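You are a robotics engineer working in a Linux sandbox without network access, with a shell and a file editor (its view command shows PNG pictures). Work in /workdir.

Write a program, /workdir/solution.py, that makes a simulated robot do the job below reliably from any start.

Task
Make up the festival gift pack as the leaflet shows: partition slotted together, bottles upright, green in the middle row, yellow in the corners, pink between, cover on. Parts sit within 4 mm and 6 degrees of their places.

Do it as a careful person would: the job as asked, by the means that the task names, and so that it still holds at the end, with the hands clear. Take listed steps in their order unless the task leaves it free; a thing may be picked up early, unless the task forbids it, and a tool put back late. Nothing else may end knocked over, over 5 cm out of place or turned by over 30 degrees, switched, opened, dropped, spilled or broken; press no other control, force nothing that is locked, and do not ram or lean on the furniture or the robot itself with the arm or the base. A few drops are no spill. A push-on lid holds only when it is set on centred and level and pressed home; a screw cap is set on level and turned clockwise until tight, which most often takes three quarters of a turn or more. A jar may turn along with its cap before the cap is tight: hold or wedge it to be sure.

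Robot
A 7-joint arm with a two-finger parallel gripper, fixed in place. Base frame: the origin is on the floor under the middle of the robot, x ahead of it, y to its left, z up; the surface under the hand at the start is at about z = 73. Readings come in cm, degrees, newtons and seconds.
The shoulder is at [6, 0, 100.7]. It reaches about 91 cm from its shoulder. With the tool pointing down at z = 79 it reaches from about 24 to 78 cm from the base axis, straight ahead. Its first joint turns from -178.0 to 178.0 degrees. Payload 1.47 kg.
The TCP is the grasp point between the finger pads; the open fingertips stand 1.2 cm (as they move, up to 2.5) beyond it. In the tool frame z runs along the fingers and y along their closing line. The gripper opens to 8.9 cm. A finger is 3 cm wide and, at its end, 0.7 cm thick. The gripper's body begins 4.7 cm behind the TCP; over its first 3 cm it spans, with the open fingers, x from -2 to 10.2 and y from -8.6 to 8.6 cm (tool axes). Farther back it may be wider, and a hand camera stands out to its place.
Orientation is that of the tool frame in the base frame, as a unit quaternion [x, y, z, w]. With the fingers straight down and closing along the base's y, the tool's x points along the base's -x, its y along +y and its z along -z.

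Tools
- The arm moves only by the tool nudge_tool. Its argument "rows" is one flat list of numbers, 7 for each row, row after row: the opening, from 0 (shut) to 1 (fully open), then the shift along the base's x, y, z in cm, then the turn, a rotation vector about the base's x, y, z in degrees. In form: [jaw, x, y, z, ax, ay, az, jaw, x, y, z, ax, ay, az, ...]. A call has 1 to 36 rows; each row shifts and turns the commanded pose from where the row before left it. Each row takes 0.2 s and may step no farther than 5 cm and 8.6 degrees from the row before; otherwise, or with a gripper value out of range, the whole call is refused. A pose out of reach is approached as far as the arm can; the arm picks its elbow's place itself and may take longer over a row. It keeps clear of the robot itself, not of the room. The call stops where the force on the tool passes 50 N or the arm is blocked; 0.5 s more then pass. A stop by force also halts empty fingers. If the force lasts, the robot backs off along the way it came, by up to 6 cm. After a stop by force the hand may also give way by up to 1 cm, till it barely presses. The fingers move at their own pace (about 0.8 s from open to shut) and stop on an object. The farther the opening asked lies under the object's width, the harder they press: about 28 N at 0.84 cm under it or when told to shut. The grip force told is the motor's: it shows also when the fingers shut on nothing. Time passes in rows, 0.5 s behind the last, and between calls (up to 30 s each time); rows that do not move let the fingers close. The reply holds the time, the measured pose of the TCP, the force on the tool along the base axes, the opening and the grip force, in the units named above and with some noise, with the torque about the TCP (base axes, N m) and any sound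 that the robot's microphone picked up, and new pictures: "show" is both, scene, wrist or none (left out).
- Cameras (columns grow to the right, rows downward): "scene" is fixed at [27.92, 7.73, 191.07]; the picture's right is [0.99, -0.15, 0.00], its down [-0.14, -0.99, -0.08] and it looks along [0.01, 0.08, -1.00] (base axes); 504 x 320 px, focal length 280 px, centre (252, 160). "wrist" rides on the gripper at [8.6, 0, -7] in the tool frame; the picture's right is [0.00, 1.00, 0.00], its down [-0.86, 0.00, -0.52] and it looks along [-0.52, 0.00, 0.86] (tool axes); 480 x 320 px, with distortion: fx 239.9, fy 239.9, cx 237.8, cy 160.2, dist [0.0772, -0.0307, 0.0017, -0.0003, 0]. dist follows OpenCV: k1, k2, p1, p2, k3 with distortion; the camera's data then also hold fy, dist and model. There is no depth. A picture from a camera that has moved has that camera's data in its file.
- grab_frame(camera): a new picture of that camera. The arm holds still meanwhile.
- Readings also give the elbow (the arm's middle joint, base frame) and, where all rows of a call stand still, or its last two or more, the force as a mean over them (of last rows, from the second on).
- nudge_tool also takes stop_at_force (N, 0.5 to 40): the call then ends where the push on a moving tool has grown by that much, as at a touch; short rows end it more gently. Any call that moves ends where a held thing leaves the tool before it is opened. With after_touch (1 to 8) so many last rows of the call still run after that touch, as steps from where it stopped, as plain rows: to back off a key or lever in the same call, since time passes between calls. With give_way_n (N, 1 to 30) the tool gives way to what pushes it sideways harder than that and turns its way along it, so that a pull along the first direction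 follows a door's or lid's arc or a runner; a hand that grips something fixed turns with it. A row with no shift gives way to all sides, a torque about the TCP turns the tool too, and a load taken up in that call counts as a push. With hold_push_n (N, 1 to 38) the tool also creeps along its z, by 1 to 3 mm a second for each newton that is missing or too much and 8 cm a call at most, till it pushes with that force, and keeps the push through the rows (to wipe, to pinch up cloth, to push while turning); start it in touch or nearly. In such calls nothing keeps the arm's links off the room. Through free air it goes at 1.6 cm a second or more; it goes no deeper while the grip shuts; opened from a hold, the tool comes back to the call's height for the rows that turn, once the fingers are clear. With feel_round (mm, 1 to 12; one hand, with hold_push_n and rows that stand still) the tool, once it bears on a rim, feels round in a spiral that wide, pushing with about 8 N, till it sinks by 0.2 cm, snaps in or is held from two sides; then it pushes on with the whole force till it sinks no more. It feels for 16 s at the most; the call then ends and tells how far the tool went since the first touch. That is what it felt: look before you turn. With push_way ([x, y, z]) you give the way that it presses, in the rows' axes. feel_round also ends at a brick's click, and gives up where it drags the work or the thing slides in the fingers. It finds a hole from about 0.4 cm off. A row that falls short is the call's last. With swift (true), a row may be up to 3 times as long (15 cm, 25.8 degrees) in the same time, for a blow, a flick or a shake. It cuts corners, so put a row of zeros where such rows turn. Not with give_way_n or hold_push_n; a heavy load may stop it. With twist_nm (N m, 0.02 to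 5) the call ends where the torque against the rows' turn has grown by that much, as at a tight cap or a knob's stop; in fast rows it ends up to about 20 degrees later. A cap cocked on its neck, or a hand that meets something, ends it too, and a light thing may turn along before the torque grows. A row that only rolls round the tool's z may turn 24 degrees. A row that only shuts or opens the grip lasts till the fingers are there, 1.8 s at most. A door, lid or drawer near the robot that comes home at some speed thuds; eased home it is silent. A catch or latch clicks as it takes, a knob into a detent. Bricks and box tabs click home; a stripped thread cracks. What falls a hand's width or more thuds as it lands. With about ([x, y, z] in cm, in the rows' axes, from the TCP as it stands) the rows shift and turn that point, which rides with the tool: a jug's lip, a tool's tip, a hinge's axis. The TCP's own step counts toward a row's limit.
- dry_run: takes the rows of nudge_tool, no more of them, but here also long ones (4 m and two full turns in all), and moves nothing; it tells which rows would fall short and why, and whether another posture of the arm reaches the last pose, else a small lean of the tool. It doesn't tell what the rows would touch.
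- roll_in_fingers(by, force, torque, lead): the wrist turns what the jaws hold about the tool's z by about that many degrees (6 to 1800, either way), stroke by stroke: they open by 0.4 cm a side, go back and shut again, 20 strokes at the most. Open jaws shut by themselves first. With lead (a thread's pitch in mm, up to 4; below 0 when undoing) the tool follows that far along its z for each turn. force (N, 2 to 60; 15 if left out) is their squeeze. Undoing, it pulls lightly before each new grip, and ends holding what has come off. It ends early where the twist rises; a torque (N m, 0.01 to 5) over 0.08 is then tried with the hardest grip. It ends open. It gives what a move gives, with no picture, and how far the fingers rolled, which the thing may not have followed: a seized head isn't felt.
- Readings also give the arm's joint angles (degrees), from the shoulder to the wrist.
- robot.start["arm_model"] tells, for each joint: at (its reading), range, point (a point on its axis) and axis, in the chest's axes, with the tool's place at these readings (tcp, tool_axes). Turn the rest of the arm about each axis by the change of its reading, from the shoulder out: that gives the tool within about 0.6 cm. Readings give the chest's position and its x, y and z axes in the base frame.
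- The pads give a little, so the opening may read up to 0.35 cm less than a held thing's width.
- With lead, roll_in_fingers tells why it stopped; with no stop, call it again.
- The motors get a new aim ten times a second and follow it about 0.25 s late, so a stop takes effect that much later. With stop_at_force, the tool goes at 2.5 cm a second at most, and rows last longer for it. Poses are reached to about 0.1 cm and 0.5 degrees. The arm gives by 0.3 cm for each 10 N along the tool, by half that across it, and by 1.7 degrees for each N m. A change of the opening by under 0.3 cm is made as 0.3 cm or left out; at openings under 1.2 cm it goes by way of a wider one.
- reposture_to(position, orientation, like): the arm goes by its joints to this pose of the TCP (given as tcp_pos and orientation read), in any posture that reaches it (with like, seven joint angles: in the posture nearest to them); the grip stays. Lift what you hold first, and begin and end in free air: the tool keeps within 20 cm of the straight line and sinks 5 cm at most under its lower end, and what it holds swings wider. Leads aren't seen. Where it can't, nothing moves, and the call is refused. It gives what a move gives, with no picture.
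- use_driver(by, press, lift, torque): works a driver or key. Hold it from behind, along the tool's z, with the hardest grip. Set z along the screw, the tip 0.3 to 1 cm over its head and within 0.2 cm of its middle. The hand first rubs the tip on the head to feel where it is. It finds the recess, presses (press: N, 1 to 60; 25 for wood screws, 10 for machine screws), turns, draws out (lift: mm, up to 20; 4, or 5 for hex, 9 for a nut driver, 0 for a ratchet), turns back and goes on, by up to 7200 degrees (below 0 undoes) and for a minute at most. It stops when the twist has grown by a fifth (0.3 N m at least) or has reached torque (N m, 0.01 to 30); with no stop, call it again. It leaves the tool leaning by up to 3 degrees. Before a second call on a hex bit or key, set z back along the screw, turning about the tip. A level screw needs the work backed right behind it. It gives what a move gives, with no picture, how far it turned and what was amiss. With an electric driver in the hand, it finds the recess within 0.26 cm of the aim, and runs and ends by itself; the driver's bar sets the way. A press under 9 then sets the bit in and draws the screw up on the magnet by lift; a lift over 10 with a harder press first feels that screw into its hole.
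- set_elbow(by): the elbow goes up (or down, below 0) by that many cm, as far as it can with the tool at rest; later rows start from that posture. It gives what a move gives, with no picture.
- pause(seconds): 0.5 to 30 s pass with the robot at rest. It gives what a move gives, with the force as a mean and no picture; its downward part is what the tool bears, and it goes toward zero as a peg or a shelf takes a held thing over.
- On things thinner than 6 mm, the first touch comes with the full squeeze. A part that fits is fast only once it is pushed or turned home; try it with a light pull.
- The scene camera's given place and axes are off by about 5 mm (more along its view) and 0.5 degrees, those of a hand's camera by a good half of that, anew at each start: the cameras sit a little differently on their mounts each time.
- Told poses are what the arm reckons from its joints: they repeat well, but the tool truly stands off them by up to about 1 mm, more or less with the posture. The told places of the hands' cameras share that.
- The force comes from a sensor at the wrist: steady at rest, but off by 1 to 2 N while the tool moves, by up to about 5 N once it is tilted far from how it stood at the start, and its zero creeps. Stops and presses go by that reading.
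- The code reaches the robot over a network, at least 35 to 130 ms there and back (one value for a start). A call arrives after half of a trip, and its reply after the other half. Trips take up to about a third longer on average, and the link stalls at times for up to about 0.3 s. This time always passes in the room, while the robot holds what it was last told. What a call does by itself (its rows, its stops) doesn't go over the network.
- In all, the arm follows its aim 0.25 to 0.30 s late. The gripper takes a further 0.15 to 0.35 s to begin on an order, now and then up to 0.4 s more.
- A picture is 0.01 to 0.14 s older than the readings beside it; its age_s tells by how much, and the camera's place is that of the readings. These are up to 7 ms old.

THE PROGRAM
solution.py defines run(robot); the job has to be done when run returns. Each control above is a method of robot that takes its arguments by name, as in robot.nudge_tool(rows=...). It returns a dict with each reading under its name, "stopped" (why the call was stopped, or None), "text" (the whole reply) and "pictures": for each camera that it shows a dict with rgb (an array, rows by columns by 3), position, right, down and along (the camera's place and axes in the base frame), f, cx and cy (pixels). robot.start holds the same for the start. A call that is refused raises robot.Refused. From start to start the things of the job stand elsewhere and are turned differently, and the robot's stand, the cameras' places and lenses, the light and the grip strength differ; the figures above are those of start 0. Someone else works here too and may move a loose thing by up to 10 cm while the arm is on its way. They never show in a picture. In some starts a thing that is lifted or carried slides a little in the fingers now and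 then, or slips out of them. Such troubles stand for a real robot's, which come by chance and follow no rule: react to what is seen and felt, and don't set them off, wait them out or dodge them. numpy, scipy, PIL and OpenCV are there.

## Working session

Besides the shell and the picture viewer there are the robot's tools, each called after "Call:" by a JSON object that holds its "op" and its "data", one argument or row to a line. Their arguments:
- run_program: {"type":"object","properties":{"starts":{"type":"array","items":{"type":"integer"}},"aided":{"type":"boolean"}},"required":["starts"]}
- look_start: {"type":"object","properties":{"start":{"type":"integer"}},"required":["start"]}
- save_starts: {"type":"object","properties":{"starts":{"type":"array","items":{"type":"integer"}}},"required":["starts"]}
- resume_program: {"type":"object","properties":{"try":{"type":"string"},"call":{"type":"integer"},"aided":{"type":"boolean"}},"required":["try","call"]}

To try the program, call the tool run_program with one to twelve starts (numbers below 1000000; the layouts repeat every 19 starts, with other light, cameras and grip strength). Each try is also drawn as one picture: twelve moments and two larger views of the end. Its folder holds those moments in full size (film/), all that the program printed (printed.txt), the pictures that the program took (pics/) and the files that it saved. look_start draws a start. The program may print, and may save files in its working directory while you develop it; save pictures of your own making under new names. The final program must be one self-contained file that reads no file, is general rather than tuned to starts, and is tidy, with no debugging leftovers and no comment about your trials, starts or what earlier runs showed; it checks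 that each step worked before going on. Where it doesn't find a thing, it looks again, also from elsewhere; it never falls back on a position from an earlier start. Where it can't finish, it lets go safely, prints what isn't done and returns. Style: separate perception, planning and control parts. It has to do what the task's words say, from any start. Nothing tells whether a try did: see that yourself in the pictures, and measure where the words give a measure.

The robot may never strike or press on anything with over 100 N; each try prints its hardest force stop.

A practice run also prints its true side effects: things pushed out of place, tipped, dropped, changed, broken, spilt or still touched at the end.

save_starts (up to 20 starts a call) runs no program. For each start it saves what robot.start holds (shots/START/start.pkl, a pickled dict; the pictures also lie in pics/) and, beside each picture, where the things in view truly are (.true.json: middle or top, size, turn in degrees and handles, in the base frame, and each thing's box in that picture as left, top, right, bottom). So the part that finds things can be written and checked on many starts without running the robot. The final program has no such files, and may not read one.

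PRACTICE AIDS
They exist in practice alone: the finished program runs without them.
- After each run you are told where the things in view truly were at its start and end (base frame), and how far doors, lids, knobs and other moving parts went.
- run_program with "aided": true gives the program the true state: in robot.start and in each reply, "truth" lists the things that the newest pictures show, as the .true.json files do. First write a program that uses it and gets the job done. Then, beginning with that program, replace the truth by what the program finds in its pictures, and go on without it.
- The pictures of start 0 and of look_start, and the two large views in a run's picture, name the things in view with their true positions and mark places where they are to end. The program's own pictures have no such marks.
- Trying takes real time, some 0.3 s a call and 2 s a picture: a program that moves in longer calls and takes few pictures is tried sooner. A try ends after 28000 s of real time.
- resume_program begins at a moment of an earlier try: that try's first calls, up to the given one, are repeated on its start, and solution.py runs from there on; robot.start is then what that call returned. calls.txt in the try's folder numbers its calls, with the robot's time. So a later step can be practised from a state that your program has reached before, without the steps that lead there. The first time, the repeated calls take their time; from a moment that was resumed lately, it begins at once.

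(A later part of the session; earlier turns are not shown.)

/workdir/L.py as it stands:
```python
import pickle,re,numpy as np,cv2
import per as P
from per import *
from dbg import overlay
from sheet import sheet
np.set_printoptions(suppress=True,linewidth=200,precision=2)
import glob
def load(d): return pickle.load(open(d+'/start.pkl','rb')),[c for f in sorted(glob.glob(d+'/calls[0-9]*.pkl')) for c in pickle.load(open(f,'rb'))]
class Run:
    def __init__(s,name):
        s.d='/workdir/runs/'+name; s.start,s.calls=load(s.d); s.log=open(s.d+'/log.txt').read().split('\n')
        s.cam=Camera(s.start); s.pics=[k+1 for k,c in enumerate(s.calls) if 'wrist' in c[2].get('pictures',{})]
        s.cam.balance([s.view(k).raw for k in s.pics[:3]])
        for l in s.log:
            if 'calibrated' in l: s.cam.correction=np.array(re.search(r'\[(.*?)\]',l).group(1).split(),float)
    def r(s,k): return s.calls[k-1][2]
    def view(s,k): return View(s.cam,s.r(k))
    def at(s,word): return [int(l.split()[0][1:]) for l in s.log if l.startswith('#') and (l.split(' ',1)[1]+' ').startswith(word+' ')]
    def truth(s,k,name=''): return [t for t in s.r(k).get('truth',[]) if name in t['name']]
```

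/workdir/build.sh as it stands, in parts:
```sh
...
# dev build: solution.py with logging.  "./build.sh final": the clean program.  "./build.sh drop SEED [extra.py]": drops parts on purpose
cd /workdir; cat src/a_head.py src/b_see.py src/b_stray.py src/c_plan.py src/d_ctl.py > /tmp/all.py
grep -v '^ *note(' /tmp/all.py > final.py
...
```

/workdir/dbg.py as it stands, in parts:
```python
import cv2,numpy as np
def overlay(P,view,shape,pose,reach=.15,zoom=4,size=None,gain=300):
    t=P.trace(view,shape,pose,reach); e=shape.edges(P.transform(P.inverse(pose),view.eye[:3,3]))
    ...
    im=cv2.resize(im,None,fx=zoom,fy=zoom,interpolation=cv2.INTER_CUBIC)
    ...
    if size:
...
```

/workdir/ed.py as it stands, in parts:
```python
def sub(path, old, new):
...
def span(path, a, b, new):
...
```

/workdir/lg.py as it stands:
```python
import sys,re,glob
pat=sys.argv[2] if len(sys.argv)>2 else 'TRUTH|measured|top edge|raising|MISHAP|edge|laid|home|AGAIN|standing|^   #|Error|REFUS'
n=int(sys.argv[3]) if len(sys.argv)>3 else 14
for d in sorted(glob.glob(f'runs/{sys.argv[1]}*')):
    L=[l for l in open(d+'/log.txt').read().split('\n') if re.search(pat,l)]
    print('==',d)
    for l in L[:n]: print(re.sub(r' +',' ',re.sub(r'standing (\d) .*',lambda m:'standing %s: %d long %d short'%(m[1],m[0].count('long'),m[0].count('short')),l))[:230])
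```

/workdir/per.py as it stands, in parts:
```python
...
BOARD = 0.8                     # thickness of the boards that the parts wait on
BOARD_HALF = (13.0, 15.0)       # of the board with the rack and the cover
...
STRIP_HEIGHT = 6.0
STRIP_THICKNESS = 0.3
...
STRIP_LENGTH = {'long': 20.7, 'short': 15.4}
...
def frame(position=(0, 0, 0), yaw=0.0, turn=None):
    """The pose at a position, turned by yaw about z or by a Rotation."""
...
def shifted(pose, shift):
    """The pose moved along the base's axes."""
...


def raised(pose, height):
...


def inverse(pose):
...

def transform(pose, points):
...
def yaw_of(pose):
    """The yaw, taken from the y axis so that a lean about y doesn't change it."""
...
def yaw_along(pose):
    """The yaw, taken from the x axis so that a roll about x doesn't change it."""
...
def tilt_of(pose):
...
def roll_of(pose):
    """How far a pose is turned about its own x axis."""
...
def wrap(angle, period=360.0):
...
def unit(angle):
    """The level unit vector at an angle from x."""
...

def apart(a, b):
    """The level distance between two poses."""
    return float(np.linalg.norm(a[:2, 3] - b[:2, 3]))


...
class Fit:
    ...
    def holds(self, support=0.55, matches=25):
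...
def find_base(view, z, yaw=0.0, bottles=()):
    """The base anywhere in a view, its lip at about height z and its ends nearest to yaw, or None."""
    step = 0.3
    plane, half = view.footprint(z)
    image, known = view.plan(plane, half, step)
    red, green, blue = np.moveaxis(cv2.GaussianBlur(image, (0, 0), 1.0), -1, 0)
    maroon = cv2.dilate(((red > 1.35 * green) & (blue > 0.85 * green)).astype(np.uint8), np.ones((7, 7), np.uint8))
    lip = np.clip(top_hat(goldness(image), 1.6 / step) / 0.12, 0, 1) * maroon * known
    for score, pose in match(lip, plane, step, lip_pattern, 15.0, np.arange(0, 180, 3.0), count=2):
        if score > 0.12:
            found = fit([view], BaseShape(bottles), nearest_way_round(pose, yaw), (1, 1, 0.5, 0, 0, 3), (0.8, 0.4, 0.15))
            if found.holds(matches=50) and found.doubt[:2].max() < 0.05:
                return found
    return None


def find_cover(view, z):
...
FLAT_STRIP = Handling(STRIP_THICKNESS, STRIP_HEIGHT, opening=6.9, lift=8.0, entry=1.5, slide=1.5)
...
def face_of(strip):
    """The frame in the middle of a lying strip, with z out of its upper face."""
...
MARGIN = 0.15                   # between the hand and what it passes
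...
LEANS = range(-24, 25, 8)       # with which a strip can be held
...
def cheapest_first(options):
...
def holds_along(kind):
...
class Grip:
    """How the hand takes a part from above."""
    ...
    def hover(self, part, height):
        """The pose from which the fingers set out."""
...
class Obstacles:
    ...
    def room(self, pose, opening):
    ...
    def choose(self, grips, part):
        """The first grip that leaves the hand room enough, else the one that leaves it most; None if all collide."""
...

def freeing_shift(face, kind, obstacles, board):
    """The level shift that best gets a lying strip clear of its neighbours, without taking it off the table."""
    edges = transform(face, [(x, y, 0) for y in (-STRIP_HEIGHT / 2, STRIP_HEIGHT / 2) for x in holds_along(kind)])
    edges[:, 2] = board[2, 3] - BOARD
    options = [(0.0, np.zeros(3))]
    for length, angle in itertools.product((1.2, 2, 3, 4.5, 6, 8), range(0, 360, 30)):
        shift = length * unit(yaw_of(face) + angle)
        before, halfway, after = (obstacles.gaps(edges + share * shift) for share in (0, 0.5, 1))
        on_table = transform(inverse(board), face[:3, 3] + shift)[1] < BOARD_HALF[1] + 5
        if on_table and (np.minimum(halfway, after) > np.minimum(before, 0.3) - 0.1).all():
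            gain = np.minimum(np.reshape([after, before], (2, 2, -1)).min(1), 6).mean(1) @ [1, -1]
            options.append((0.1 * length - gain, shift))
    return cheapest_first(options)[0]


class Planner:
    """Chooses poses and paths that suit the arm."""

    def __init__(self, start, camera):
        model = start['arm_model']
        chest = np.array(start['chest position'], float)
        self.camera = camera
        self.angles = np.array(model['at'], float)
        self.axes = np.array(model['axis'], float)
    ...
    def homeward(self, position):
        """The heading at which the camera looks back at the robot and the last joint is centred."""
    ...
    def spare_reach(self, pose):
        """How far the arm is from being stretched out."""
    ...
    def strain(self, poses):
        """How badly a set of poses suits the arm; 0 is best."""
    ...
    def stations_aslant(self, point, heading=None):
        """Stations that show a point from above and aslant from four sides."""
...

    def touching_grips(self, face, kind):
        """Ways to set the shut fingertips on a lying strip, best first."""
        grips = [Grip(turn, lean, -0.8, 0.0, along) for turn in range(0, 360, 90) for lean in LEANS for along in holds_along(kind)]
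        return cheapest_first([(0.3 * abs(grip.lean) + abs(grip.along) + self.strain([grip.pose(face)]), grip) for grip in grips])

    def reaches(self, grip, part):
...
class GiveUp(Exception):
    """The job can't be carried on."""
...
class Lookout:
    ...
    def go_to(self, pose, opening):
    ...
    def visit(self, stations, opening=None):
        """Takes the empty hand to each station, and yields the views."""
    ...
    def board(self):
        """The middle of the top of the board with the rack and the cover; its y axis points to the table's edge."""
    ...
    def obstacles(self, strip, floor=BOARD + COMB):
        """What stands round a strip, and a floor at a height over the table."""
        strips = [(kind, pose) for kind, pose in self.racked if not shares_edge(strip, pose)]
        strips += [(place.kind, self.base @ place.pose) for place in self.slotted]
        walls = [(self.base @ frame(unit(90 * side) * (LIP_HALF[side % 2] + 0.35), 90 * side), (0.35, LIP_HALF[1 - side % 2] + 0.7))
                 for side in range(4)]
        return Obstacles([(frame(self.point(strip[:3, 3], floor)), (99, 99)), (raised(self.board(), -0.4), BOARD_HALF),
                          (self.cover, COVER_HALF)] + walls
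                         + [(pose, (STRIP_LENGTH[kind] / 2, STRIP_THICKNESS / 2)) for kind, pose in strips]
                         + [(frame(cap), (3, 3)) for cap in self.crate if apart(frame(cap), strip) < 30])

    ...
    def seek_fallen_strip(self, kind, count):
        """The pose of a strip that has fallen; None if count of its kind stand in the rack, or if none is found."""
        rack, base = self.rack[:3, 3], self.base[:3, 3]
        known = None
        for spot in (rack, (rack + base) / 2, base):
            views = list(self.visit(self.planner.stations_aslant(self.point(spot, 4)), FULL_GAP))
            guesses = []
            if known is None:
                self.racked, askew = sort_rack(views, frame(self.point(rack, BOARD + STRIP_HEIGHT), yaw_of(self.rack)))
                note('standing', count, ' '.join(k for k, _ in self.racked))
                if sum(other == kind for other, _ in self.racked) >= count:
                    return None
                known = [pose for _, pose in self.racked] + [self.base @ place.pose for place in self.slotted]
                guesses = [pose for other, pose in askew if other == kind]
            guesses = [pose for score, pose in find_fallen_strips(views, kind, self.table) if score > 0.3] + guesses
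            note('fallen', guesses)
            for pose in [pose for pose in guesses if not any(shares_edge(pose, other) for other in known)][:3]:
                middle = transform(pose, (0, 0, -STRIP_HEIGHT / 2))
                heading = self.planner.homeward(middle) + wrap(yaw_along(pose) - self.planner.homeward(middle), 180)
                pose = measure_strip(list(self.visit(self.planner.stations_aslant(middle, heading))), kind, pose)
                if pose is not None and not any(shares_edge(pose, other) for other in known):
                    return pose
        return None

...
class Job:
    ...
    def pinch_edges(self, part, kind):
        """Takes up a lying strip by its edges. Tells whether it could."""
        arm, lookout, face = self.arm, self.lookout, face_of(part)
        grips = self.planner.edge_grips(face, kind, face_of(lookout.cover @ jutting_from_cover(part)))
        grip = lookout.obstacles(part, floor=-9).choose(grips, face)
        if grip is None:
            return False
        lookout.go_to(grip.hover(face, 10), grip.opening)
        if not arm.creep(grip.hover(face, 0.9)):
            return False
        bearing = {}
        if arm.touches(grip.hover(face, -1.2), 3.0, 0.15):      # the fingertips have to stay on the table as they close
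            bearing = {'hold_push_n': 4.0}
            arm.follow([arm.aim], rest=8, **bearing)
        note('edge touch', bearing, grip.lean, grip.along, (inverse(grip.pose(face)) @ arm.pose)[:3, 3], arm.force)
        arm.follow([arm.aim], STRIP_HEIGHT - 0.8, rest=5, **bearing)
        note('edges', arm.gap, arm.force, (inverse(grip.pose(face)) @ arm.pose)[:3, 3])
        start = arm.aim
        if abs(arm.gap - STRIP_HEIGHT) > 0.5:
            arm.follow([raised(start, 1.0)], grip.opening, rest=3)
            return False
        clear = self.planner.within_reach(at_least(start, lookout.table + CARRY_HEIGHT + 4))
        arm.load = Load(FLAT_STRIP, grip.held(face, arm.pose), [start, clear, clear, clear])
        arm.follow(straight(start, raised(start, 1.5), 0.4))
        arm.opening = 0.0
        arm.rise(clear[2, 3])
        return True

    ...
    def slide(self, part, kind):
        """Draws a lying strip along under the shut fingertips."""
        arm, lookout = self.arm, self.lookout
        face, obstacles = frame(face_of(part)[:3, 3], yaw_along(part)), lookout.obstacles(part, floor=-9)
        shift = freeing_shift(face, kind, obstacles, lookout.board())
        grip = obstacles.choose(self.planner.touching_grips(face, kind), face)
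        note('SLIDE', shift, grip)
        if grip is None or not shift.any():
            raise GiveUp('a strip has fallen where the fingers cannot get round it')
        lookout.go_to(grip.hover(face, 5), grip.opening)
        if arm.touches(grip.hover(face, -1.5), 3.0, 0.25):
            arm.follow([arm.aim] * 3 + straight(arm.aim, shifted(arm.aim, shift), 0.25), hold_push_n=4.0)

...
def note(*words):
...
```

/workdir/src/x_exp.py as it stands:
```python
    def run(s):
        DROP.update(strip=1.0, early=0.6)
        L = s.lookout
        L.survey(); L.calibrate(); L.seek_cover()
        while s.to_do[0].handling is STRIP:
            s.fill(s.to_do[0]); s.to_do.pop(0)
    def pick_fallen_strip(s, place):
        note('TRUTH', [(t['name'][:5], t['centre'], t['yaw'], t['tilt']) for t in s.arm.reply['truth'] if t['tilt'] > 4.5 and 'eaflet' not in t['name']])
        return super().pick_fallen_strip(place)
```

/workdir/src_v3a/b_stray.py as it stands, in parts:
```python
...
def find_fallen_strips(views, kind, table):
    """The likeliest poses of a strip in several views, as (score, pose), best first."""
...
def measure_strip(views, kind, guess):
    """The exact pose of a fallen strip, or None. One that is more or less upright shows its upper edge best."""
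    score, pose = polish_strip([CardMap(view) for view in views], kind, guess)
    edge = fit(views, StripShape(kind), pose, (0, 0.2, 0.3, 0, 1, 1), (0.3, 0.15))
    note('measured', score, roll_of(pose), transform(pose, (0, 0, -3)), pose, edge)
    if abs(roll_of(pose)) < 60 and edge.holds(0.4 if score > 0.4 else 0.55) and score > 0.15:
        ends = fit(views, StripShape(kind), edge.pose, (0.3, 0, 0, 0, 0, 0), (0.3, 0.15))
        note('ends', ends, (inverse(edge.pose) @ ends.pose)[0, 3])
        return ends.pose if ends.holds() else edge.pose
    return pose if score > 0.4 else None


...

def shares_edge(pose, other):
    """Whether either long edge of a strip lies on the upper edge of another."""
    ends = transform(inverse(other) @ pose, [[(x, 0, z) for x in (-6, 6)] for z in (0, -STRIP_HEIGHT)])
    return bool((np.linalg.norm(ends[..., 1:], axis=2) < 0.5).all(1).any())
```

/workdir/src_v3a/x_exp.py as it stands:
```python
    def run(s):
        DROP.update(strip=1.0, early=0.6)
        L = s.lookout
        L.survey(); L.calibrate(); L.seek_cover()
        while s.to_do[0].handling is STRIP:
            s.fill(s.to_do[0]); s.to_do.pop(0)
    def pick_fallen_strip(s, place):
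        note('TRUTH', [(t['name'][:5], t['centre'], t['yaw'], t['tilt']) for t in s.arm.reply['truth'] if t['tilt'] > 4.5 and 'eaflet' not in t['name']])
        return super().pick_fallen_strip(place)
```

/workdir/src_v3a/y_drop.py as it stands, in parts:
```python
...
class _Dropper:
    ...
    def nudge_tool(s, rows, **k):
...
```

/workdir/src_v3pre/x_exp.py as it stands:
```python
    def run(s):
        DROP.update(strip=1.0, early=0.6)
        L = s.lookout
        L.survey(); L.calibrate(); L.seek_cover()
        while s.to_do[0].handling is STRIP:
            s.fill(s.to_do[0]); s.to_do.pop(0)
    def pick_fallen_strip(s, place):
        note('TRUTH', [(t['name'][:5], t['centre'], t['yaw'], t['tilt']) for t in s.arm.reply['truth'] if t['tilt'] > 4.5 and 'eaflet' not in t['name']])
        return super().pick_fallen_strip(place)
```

```bash
cd /workdir; python lg.py 028_start6 'TRUTH|edge|SLIDE|SHIFT|MISHAP|raising|measured' 30 | cut -c1-200;  python lg.py 028_start12 'TRUTH|edge|SLIDE|SHIFT|MISHAP|raising|laid' 40 | cut -c1-200; python lg.py 028_start11 'TRUTH|edge|SLIDE|SHIFT|MISHAP|raising|laid|gripped|measured' 24 | cut -c1-200
```

```text
== runs/028_start6
#27 MISHAP the part slipped out of the fingers
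#35 TRUTH ((long (6.30 56.40 77.90) -46.00 8))
#51 measured 0.18 -2.17 [ 6.2 56.26 77.76] <[ 6.37 56.25 80.76] yaw -45.9 tilt 3.3> [[ 6.18 56.06 80.91] yaw -45.3 tilt 6.6 sup 0.96 n 405 sd [0. 0. 0.01 0. 0.1 0.04]]
#51 raising <[ 6.18 56.06 80.91] yaw -45.3 tilt 6.6> -2.13 lean 0 depth 1.70 askew 0.00 along 0.00 0.95
#89 MISHAP the part slipped out of the fingers
#97 TRUTH ((long (23.00 49.90 73.10) -135.00 90))
#120 measured 0.71 86.61 [23. 49.9 72.94] <[25.13 47.8 73.11] yaw 41.2 tilt 86.6> [[25.1 47.83 73.44] yaw 46.9 tilt 86.6 sup 0.42 n 212 sd [0. 0.02 0.01 0. 0.06 0.23]]
#120 SHIFT COVER 4.27
#129 MISHAP the fingers had no room round the fallen strip
#137 TRUTH ((long (23.00 49.90 73.10) -135.00 90))
#153 measured 0.81 -86.64 [23. 49.88 72.95] <[25.13 47.77 73.12] yaw -136.1 tilt 86.6> [[25.09 47.81 73.41] yaw -125.3 tilt 86.6 sup 0.42 n 215 sd [0. 0.02 0.01 0. 0.07 0.23]]
#153 SLIDE [ 0.85 -0.85 0. ] Grip(turn=0, lean=0, depth=-0.8, opening=0.0, along=np.float64(0.0), aside=0.0, askew=0.0, lead_in=())
#158 MISHAP the fingers had no room round the fallen strip
#166 TRUTH ((long (23.80 49.10 73.10) -133.00 90))
#182 measured 0.74 -86.45 [23.76 49.14 72.98] <[25.96 47.1 73.16] yaw -132.3 tilt 86.5> [[25.92 47.14 73.32] yaw -133.8 tilt 86.5 sup 0.42 n 218 sd [0. 0.03 0.01 0. 0.06 0.2 ]]
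#182 SLIDE [0. 0. 0.] Grip(turn=0, lean=0, depth=-0.8, opening=0.0, along=np.float64(0.0), aside=0.0, askew=0.0, lead_in=())
== runs/028_start12
#27 MISHAP the part slipped out of the fingers
#35 TRUTH ()
#75 MISHAP the part slipped out of the fingers
#83 TRUTH ((long (29.20 59.90 73.60) -155.00 95))
#98 SHIFT COVER 4.84
#107 MISHAP the fingers had no room round the fallen strip
#115 TRUTH ((long (29.20 59.90 73.60) -155.00 95))
#130 SLIDE [7.24 3.41 0. ] Grip(turn=0, lean=0, depth=-0.8, opening=0.0, along=np.float64(0.0), aside=0.0, askew=0.0, lead_in=())
#135 MISHAP the fingers had no room round the fallen strip
#144 TRUTH ((long (35.90 63.20 73.10) -152.00 90))
#165 edge touch {'hold_push_n': 4.0} -16 5.67 [-0.02 0.09 -0.27] [-1.86 -0.89 3.09]
#166 edges 5.28 [-1.66 1.63 4.12] [-0.1 0.19 -0.57]
#167 SLIDE [7.06 3.76 0. ] Grip(turn=180, lean=0, depth=-0.8, opening=0.0, along=np.float64(-1.8899999999999995), aside=0.0, askew=0.0, lead_in=())
#172 MISHAP the arm fell short of its aim
#181 TRUTH ((long (38.10 64.10 73.10) -153.00 90))
#202 edge touch {'hold_push_n': 4.0} -16 3.78 [-0.06 0.11 -0.24] [-1.7 -1.22 2.89]
#203 edges 5.25 [-2.05 1.6 4.27] [-0.15 0.25 -0.57]
#204 SLIDE [7.09 3.71 0. ] Grip(turn=180, lean=8, depth=-0.8, opening=0.0, along=np.float64(-1.8899999999999995), aside=0.0, askew=0.0, lead_in=())
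#209 MISHAP the fingers had no room round the fallen strip
#217 TRUTH ((long (40.70 65.00 73.10) -152.00 90))
#238 edge touch {'hold_push_n': 4.0} 0 5.67 [0.06 0.15 0.2 ] [-1.07 -1.02 3.66]
#239 edges 5.31 [-1.31 2.13 4.63] [ 0.13 0.28 -0.13]
#240 SLIDE [7.05 3.78 0. ] Grip(turn=0, lean=16, depth=-0.8, opening=0.0, along=np.float64(0.0), aside=0.0, askew=0.0, lead_in=())
#245 MISHAP the arm fell short of its aim
#253 TRUTH ((long (42.20 65.60 73.10) -150.00 90))
#281 edge touch {'hold_push_n': 4.0} 16 0.00 [ 0.11 -0.19 -0.19] [-1.64 -1.25 2.77]
#282 edges 5.28 [-1.94 1.66 4.23] [ 0.17 -0.26 -0.53]
#283 SLIDE [6.9 4.05 0. ] Grip(turn=180, lean=16, depth=-0.8, opening=0.0, along=np.float64(-1.8899999999999995), aside=0.0, askew=0.0, lead_in=())
#288 MISHAP the arm fell short of its aim
#296 TRUTH ((long (44.10 66.40 73.10) -147.00 90))
#324 edge touch {'hold_push_n': 4.0} -24 0.00 [-0.44 0.12 -0.81] [-1.67 -1.46 2.92]
#325 edges 5.28 [-1.96 1.03 3.96] [-0.49 0.21 -1.05]
#326 SLIDE [6.68 4.4 0. ] Grip(turn=180, lean=24, depth=-0.8, opening=0.0, along=np.float64(0.0), aside=0.0, askew=0.0, lead_in=())
#331 MISHAP the arm fell short of its aim
== runs/028_start11
#25 gripped 0.28 [0.01 0.05 0.83]
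#28 MISHAP the part slipped out of the fingers
#36 TRUTH ((long (16.70 47.50 77.50) -43.00 36))
#52 measured 0.52 -36.54 [16.75 47.65 77.67] <[17.98 48.94 80.08] yaw -42.8 tilt 36.5> [[17.86 48.81 79.98] yaw -42.8 tilt 36.5 sup 0.59 n 298 sd [0. 0.01 0.01 0. 0.14 0.09]]
#52 SHIFT COVER 4.89
#57 gripped 3.56 [0.01 0.06 2.92]
#61 MISHAP the fingers had no room round the fallen strip
#69 TRUTH ((long (16.70 47.60 77.50) -43.00 38))
#85 measured 0.52 36.46 [16.86 47.82 77.74] <[18.14 49.06 80.16] yaw 136.3 tilt 36.5> [[18.14 49.06 79.92] yaw 136.1 tilt 36.5 sup 0.61 n 288 sd [0. 0.01 0.02 0. 0.12 0.1 ]]
#92 measured 0.53 37.07 [16.86 47.82 77.71] <[18.16 49.08 80.1 ] yaw 136.4 tilt 37.1> [[18.15 49.07 79.87] yaw 135.8 tilt 37.1 sup 0.60 n 279 sd [0. 0.01 0.01 0. 0.13 0.12]]
#99 measured 0.52 -36.41 [16.8 47.76 77.69] <[18.06 49.02 80.1 ] yaw -43.4 tilt 36.4> [[18.1 49.08 79.87] yaw -44.1 tilt 36.4 sup 0.60 n 282 sd [0. 0.01 0.02 0. 0.14 0.1 ]]
#113 measured 0.52 37.12 [16.85 47.79 77.77] <[18.15 49.05 80.16] yaw 136.6 tilt 37.1> [[18.14 49.05 79.87] yaw 135.8 tilt 37.1 sup 0.56 n 256 sd [0. 0.01 0.02 0. 0.12 0.11]]
#120 measured 0.53 36.91 [16.87 47.82 77.8 ] <[18.18 49.07 80.2 ] yaw 136.7 tilt 36.9> [[18.14 49.04 79.94] yaw 135.9 tilt 36.9 sup 0.56 n 261 sd [0. 0.01 0.02 0. 0.12 0.1 ]]
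#127 measured 0.53 36.79 [16.84 47.82 77.73] <[18.13 49.08 80.14] yaw 136.3 tilt 36.8> [[18.13 49.08 79.88] yaw 135.6 tilt 36.8 sup 0.58 n 268 sd [0. 0.01 0.02 0. 0.12 0.11]]
#146 gripped 1.03 [-0.01 0.71 1.67]
#147 MISHAP the part does not sit right in the fingers
#159 TRUTH ((long (17.40 48.60 78.40) -43.00 6) (long (15.40 52.50 78.40) -43.00 19))
#197 MISHAP no long strip stands free in the rack
#205 TRUTH ((long (17.40 48.60 78.40) -43.00 6) (long (15.40 52.50 78.40) -43.00 19))
#243 MISHAP no long strip stands free in the rack
#251 TRUTH ((long (17.40 48.60 78.40) -43.00 6) (long (15.40 52.50 78.40) -43.00 19))
#289 MISHAP no long strip stands free in the rack
#297 TRUTH ((long (17.40 48.60 78.40) -43.00 6) (long (15.40 52.50 78.40) -43.00 19))
#335 MISHAP no long strip stands free in the rack
```

```bash
cd /workdir; sed -n '236,240p' runs/028_start12/calls.txt | cut -c1-200; cat > t61.py <<'E'
from L import *
R=Run('028_start12')
for k in (235,236,237,238,239):
    n,a,r=R.calls[k-1]
    print(k,n,{x:y for x,y in a.items() if x!='rows'}, np.array(a.get('rows',[0]*7)).reshape(-1,7)[:,1:4].sum(0), r['tcp_pos'],r['orientation'],r['wrist_force'],r['finger_gap'],r['torque'])
E
python t61.py
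cat > solution.py <<'E'
import numpy as np
def run(robot):
    def go(g,dz=0,n=3,**k):
        r=robot.nudge_tool(rows=[g/8.88,0,0,dz,0,0,0]+[g/8.88,0,0,0,0,0,0]*n,**k)
        print(g,dz,r['tcp_pos'],r.get('mean force'),r['torque'],r['finger_gap'],r['gripper_force'],r['stopped'],[(t['centre'],t['tilt']) for t in r.get('truth',[]) if 'long' in t['name'] and t['tilt']>10] if 'show' in k else '')
        return r
    go(6.9,show='wrist')
    for g in (6.55,6.2,5.85,5.5,5.15):
        go(g,show='wrist')
    go(5.15,3,show='wrist')
E
```

```text
236 636.6 s nudge_tool
237 639.5 s nudge_tool
238 642.0 s nudge_tool
239 644.2 s nudge_tool
240 645.7 s nudge_tool
235 nudge_tool {} [  1.67   3.63 -12.83] [35.06, 63.21, 85.29] [-0.243, 0.969, -0.038, 0.008] [-0.1, -0.9, -0.4] 6.88 [0.14, -0.02, 0.01]
236 nudge_tool {'stop_at_force': 5.0} [ 0.32 -0.65 -9.07] [35.3, 62.53, 76.3] [-0.243, 0.969, -0.038, 0.008] [0.0, -0.7, 0.0] 6.88 [0.12, 0.0, 0.0]
237 nudge_tool {'stop_at_force': 3.0} [ 0.07 -0.15 -2.09] [35.36, 62.49, 75.18] [-0.243, 0.969, -0.038, 0.007] [0.0, -1.3, 0.5] 6.88 [0.16, 0.01, 0.0]
238 nudge_tool {'hold_push_n': 4.0} [0. 0. 0.] [35.33, 62.6, 75.11] [-0.243, 0.969, -0.034, 0.008] [-1.3, -0.8, 3.8] 6.94 [0.26, 0.06, 0.02]
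239 nudge_tool {'hold_push_n': 4.0} [0. 0. 0.] [35.2, 62.71, 75.43] [-0.243, 0.969, -0.033, 0.008] [-1.0, 1.9, 4.2] 5.31 [0.26, 0.07, -0.04]
```

Call:
{"op": "resume_program", "data": {
  "try": "028_start12",
  "call": 238,
  "aided": true
}}

```text
start 12: the program ran to its end; ended at 653 s after 7 calls; force stops 0; side effects: none; picture: runs/029_start12/film.png
truly, at the start (base frame, cm): gift pack base middle [35.6, 47.2, 76.0], turned -163.0 degrees; gift pack cover middle [21.2, 74.5, 79.5], turned -50.0 degrees; long partition strip middle [11.2, 66.1, 76.8], turned -50.0 degrees; long partition strip middle [13.0, 67.5, 76.8], turned -50.0 degrees; short partition strip middle [5.9, 61.6, 76.8], turned -50.0 degrees; short partition strip middle [7.7, 63.1, 76.8], turned -50.0 degrees; short partition strip middle [9.4, 64.6, 76.8], turned -50.0 degrees; mango sherbet bottle middle [45.9, 17.7, 80.0], turned 81.0 degrees; rose sherbet bottle middle [52.4, 10.6, 80.0], turned -129.0 degrees; rose sherbet bottle middle [58.4, 17.2, 80.0], turned 38.0 degrees; mango sherbet bottle middle [53.5, 23.5, 80.0], turned 47.0 degrees; khus sherbet bottle middle [42.6, 25.1, 80.0], turned 11.0 degrees; khus sherbet bottle middle [48.6, 29.8, 80.0], turned 56.0 degrees; khus sherbet bottle middle [54.6, 34.5, 80.0], turned 38.0 degrees; khus sherbet bottle middle [60.6, 39.1, 80.0], turned 20.0 degrees; mango sherbet bottle middle [59.5, 28.2, 80.0], turned 29.0 degrees
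truly, at the end (base frame, cm): gift pack base middle [35.6, 47.2, 76.0], turned -163.0 degrees; gift pack cover middle [18.1, 78.3, 79.5], turned -50.0 degrees; long partition strip middle [34.9, 49.7, 76.8], turned -163.0 degrees; long partition strip middle [40.7, 64.9, 73.1], turned -151.0 degrees; short partition strip middle [5.9, 61.6, 76.8], turned -50.0 degrees; short partition strip middle [7.7, 63.1, 76.8], turned -50.0 degrees; short partition strip middle [9.4, 64.6, 76.8], turned -50.0 degrees; mango sherbet bottle middle [45.9, 17.7, 80.0], turned 81.0 degrees; rose sherbet bottle middle [52.4, 10.6, 80.0], turned -129.0 degrees; rose sherbet bottle middle [58.4, 17.2, 80.0], turned 38.0 degrees; mango sherbet bottle middle [53.5, 23.5, 80.0], turned 47.0 degrees; khus sherbet bottle middle [42.6, 25.1, 80.0], turned 11.0 degrees; khus sherbet bottle middle [48.6, 29.8, 80.0], turned 56.0 degrees; khus sherbet bottle middle [54.6, 34.5, 80.0], turned 38.0 degrees; khus sherbet bottle middle [60.6, 39.1, 80.0], turned 20.0 degrees; mango sherbet bottle middle [59.5, 28.2, 80.0], turned 29.0 degrees
6.9 0 [35.32, 62.59, 75.11] [-1.22, -0.93, 4.05] [0.31, 0.05, 0.02] 6.94 1.2 None [([40.7, 65.0, 73.1], 90)]
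6.55 0 [35.31, 62.62, 75.21] [-1.35, -0.56, 4.35] [0.29, 0.07, 0.0] 6.59 0.7 None [([40.7, 65.0, 73.1], 90)]
6.2 0 [35.24, 62.72, 75.26] [-1.51, 0.46, 4.71] [0.35, 0.13, -0.02] 6.27 2.0 None [([40.7, 65.0, 73.1], 90)]
5.85 0 [35.17, 62.78, 75.33] [-1.45, 1.74, 4.78] [0.28, 0.07, -0.03] 5.95 2.6 None [([40.7, 65.0, 73.1], 90)]
5.5 0 [35.15, 62.76, 75.37] [-1.61, 1.83, 5.46] [0.34, 0.14, -0.05] 5.57 2.5 None [([40.7, 65.0, 73.1], 90)]
5.15 0 [35.16, 62.83, 75.43] [-2.92, 1.32, 6.59] [0.36, 0.12, 0.0] 5.25 2.6 None [([40.7, 65.0, 73.1], 90)]
5.15 3 [35.32, 62.42, 77.85] [-0.38, -0.6, -0.22] [0.14, -0.03, 0.0] 5.15 0.0 None [([40.7, 64.9, 73.1], 90)]
```

```bash
cd /workdir; ls runs/029_start12/pics; python - <<'E'
import cv2,glob,numpy as np
fs=sorted(glob.glob('/workdir/runs/029_start12/pics/*wrist.png'))
ims=[cv2.imread(f) for f in fs]
ims=[ims[0],ims[2],ims[3],ims[5]]
c=[cv2.resize(i[130:320,90:390],None,fx=2,fy=2,interpolation=cv2.INTER_CUBIC) for i in ims]
cv2.imwrite('/workdir/v/a.png',np.vstack([np.hstack(c[:2]),np.hstack(c[2:])]))
E
```

```text
286_wrist.json
286_wrist.png
287_wrist.json
287_wrist.png
288_wrist.json
288_wrist.png
289_wrist.json
289_wrist.png
290_wrist.json
290_wrist.png
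291_wrist.json
291_wrist.png
292_wrist.json
292_wrist.png
```

View /workdir/v/a.png

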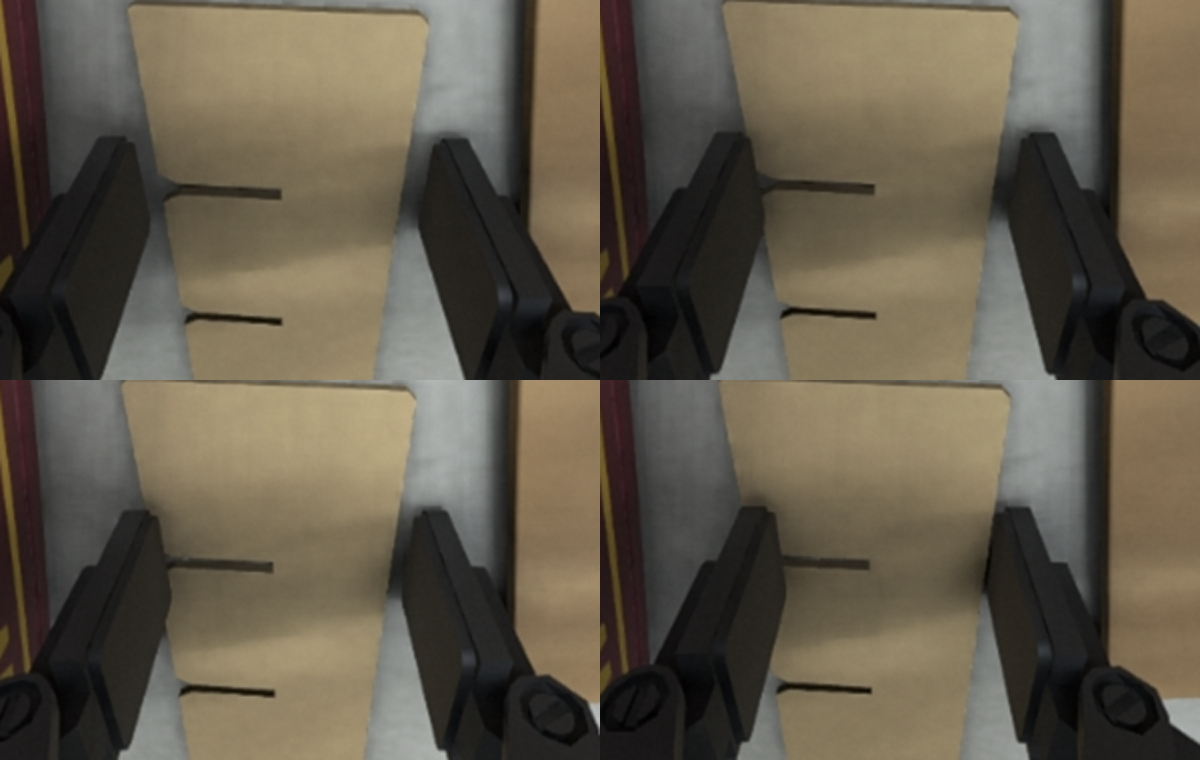

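```bash
cd /workdir; cat > t62.py <<'E'
import glob,re,numpy as np
rows=[]
for d in sorted(glob.glob('runs/02[3-8]*')):
    try: L=open(d+'/log.txt').read().split('\n')
    except: continue
    tr=[]
    for l in L:
        if 'TRUTH' in l:
            tr=[(m[0],np.array(m[1].split(),float),float(m[3])) for m in re.findall(r"\((long|short) +\(([^)]*)\) (\S+) (\d+)\)",l)]
        m=re.search(r'measured (\S+) (\S+) \[([^\]]*)\].*sup (\S+)',l)
        if m:
            c=np.array(m[3].split(),float); dist=min([np.linalg.norm(c-t[1]) for t in tr]+[99]); 
            t=min(tr,key=lambda t:np.linalg.norm(c-t[1])) if tr else ('',c,0)
            rows.append((dist>1.0,float(m[1]),float(m[2]),float(m[4]),d[5:],l.split()[0],round(dist,1),t[2],round(c[2]-t[1][2],2)))
print('phantoms'); 
for r in sorted(r for r in rows if r[0])[::-1][:14]: print(r[1:])
print('true',len([r for r in rows if not r[0]]))
print('flat',[(round(abs(r[2])),r[-1]) for r in rows if not r[0] and r[-2]==90])
print('other lying',[(round(abs(r[2])),int(r[-2])) for r in rows if not r[0] and r[-2]!=90 and r[-2]>45])
E
python t62.py
```

```text
phantoms
(0.44, 0.06, 0.86, '027_start7', '#111', 99, 0, np.float64(0.0))
(0.37, -22.34, 0.49, '024_start11', '#113', np.float64(5.3), 29.0, np.float64(-0.33))
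(0.37, -127.59, 0.32, '026_start7', '#115', np.float64(5.4), 133.0, np.float64(-1.16))
(0.36, 1.62, 0.97, '025_start5', '#248', 99, 0, np.float64(0.0))
(0.35, 34.02, 0.56, '025_start7', '#66', np.float64(5.5), 35.0, np.float64(0.48))
(0.34, -34.2, 0.44, '025_start7', '#59', np.float64(5.5), 35.0, np.float64(0.36))
(0.33, 1.12, 0.87, '028_start1', '#202', 99, 0, np.float64(0.0))
(0.29, 0.46, 1.0, '023_start39', '#120', 99, 0, np.float64(0.0))
(0.2, -5.96, 0.31, '027_start3', '#308', np.float64(1.2), 9.0, np.float64(-1.16))
true 159
flat [(88, np.float64(-0.05)), (92, np.float64(-0.22)), (91, np.float64(-0.2)), (93, np.float64(-0.22)), (92, np.float64(-0.2)), (85, np.float64(0.0)), (86, np.float64(0.0)), (92, np.float64(0.09)), (90, np.float64(0.08)), (89, np.float64(-0.08)), (90, np.float64(-0.1)), (89, np.float64(-0.08)), (89, np.float64(-0.07)), (90, np.float64(-0.07)), (90, np.float64(-0.13)), (90, np.float64(-0.14)), (90, np.float64(-0.15)), (91, np.float64(-0.14)), (88, np.float64(-0.23)), (89, np.float64(-0.05)), (89, np.float64(-0.07)), (85, np.float64(-0.24)), (86, np.float64(-0.13)), (92, np.float64(-0.08)), (90, np.float64(-0.1)), (91, np.float64(-0.12)), (91, np.float64(-0.09)), (86, np.float64(-0.15)), (86, np.float64(-0.14)), (87, np.float64(0.04)), (88, np.float64(-0.07)), (87, np.float64(-0.05)), (87, np.float64(-0.15)), (87, np.float64(-0.12)), (87, np.float64(-0.16)), (86, np.float64(-0.16)), (87, np.float64(-0.15)), (86, np.float64(-0.16)), (87, np.float64(-0.14)), (87, np.float64(-0.14)), (87, np.float64(-0.18)), (87, np.float64(-0.12)), (94, np.float64(-0.16)), (85, np.float64(-0.17)), (84, np.float64(-0.28)), (86, np.float64(-0.13)), (92, np.float64(-0.11)), (92, np.float64(-0.08)), (84, np.float64(-0.24)), (93, np.float64(-0.07)), (87, np.float64(-0.13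)), (93, np.float64(-0.11)), (88, np.float64(-0.1)), (86, np.float64(-0.15)), (85, np.float64(-0.12)), (85, np.float64(-0.13)), (85, np.float64(-0.13)), (81, np.float64(-0.32)), (87, np.float64(-0.16)), (87, np.float64(-0.15)), (86, np.float64(-0.12))]
other lying [(52, 54), (85, 88), (49, 50), (87, 87), (100, 96), (46, 47), (104, 104), (53, 54), (118, 116), (123, 121), (125, 123), (127, 125), (127, 124), (127, 124), (128, 126), (97, 94), (91, 91), (90, 91), (89, 91), (89, 91), (89, 91), (89, 91), (96, 97), (134, 133), (118, 116), (123, 122), (127, 125), (125, 123), (125, 123), (126, 123), (127, 125), (97, 96), (98, 96), (78, 79), (53, 54), (98, 95), (98, 95)]
```

```bash
cd /workdir; cat > p1.py <<'E'
from ed import *
S='src/b_stray.py'
span(C,"def freeing_shift(face, kind, obstacles, board):","class Planner:","")
sub(C,'''    def touching_grips(self, face, kind):
        """Ways to set the shut fingertips on a lying strip, best first."""
        grips = [Grip(turn, lean, -0.8, 0.0, along) for turn in range(0, 360, 90) for lean in LEANS for along in holds_along(kind)]
        return cheapest_first([(0.3 * abs(grip.lean) + abs(grip.along) + self.strain([grip.pose(face)]), grip) for grip in grips])
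''','''    def freeing_shift(self, face, kind, obstacles, board):
        """The shortest shift that brings a lying strip flat onto the table, with room to pinch it; None if none does."""
        flat = levelled(raised(face, board[2, 3] - BOARD + STRIP_THICKNESS / 2 - face[2, 3]))
        edges = transform(flat, np.array([(x, y, 0) for x in np.linspace(-0.5, 0.5, 11) for y in (-0.5, 0.5)])
                          * (STRIP_LENGTH[kind], STRIP_HEIGHT, 0))
        least = np.minimum(obstacles.gaps(edges), 0.3) - 0.15
        pinches = [Grip(turn, 0, 0.1, FLAT_STRIP.opening + 1.2, along) for turn in (0, 180) for along in holds_along(kind)[1:-1]]
        for length, angle in itertools.product((1.5, 3, 4.5, 6, 8, 11, 14), range(0, 360, 15)):
            shift = length * unit(yaw_of(flat) + angle)
            gaps = np.array([obstacles.gaps(edges + share * shift) for share in (0.25, 0.5, 0.75, 1)])
            goal = shifted(flat, shift)
            on_table = transform(inverse(board), goal[:3, 3])[1] < BOARD_HALF[1] + 5
            if on_table and (gaps > least).all() and gaps[-1].min() > 0.3:
                if any(self.spare_reach(grip.pose(goal)) > 2 and obstacles.room(grip.pose(goal), grip.opening) > MARGIN
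                       for grip in pinches):
                    return shift
        return None

    def touching_grips(self, face, kind, shift):
        """Ways to set the shut fingertips on a lying strip so as to shift it, best first."""
        grips = [Grip(turn, lean, -0.8, 0.0, along) for turn in range(0, 360, 90) for lean in LEANS for along in holds_along(kind)]
        return cheapest_first([(0.3 * abs(grip.lean) + abs(grip.along)
                                + self.strain([grip.pose(face), grip.pose(shifted(face, shift))]), grip) for grip in grips])
''')
sub(A,'''def apart(a, b):''','''def levelled(pose):
    return frame(pose[:3, 3], yaw_along(pose))


def apart(a, b):''')
span(D,"        face, obstacles = frame(face_of(part)[:3, 3], yaw_along(part))","        lookout.go_to(grip.hover(face, 5), grip.opening)",
'''        face, obstacles = levelled(face_of(part)), lookout.obstacles(part, floor=-9)
        shift = self.planner.freeing_shift(face, kind, obstacles, lookout.board())
        grip = None if shift is None else obstacles.choose(self.planner.touching_grips(face, kind, shift), face)
        note('SLIDE', shift, grip)
        if grip is None:
            raise GiveUp('a strip has fallen where the fingers cannot get round it')
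''')
sub(D,'''        arm, lookout, face = self.arm, self.lookout, face_of(part)
''','''        arm, lookout, face = self.arm, self.lookout, face_of(part)
        if tilt_of(face) < 6 or face[2, 3] < lookout.table + 0.25:
            face = levelled(face)
''')
# a leaner may share its upper edge with a neighbour
span(D,'''            guesses = [pose for score, pose in find_fallen_strips''','''        return None

    def count_bottles''','''            guesses = [(score, pose) for score, pose in find_fallen_strips(views, kind, self.table) if score > 0.3] + guesses
            note('fallen', guesses)
            for pose in [pose for score, pose in guesses if is_another(score, pose, known)][:3]:
                middle = transform(pose, (0, 0, -STRIP_HEIGHT / 2))
                heading = self.planner.homeward(middle) + wrap(yaw_along(pose) - self.planner.homeward(middle), 180)
                score, pose = measure_strip(list(self.visit(self.planner.stations_aslant(middle, heading))), kind, pose)
                if pose is not None and is_another(score, pose, known):
                    return pose
''')
sub(D,"guesses = [pose for other, pose in askew if other == kind]","guesses = [(0.0, pose) for other, pose in askew if other == kind]")
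sub(D,"strips = [(kind, pose) for kind, pose in self.racked if not shares_edge(strip, pose)]","strips = [(kind, pose) for kind, pose in self.racked if is_another(1.0, strip, [pose])]")
sub(S,'''"""The exact pose of a fallen strip, or None. One that is more or less upright shows its upper edge best."""''','''"""A fallen strip's score and exact pose, or None for the pose. An upright strip shows its upper edge best."""''')
sub(S,'''        return ends.pose if ends.holds() else edge.pose
    return pose if score > 0.4 else None''','''        return score, ends.pose if ends.holds() else edge.pose
    return score, pose if score > 0.4 else None''')
span(S,"def shares_edge(pose, other):","\n\n\n" if False else "    ends = transform(",'''def is_another(score, pose, known):
    """Whether a strip is none of those known: no long edge of it lies on an upper edge of theirs, or it clearly leans."""
    if score > 0.45 and abs(roll_of(pose)) > 15:
        return True
''')
s=open(S).read(); i=s.index("    ends = transform(inverse(other) @ pose")
s=s[:i]+'''    edges = [[(x, 0, z) for x in (-6, 6)] for z in (0, -STRIP_HEIGHT)]
    return not any((np.linalg.norm(transform(inverse(other) @ pose, edges)[..., 1:], axis=2) < 0.5).all(1).any() for other in known)


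'''
open(S,'w').write(s)
E
python p1.py; grep -n shares_edge src/*.py; ./build.sh drop 1 src/x_exp.py
```

```text
(no output)
```

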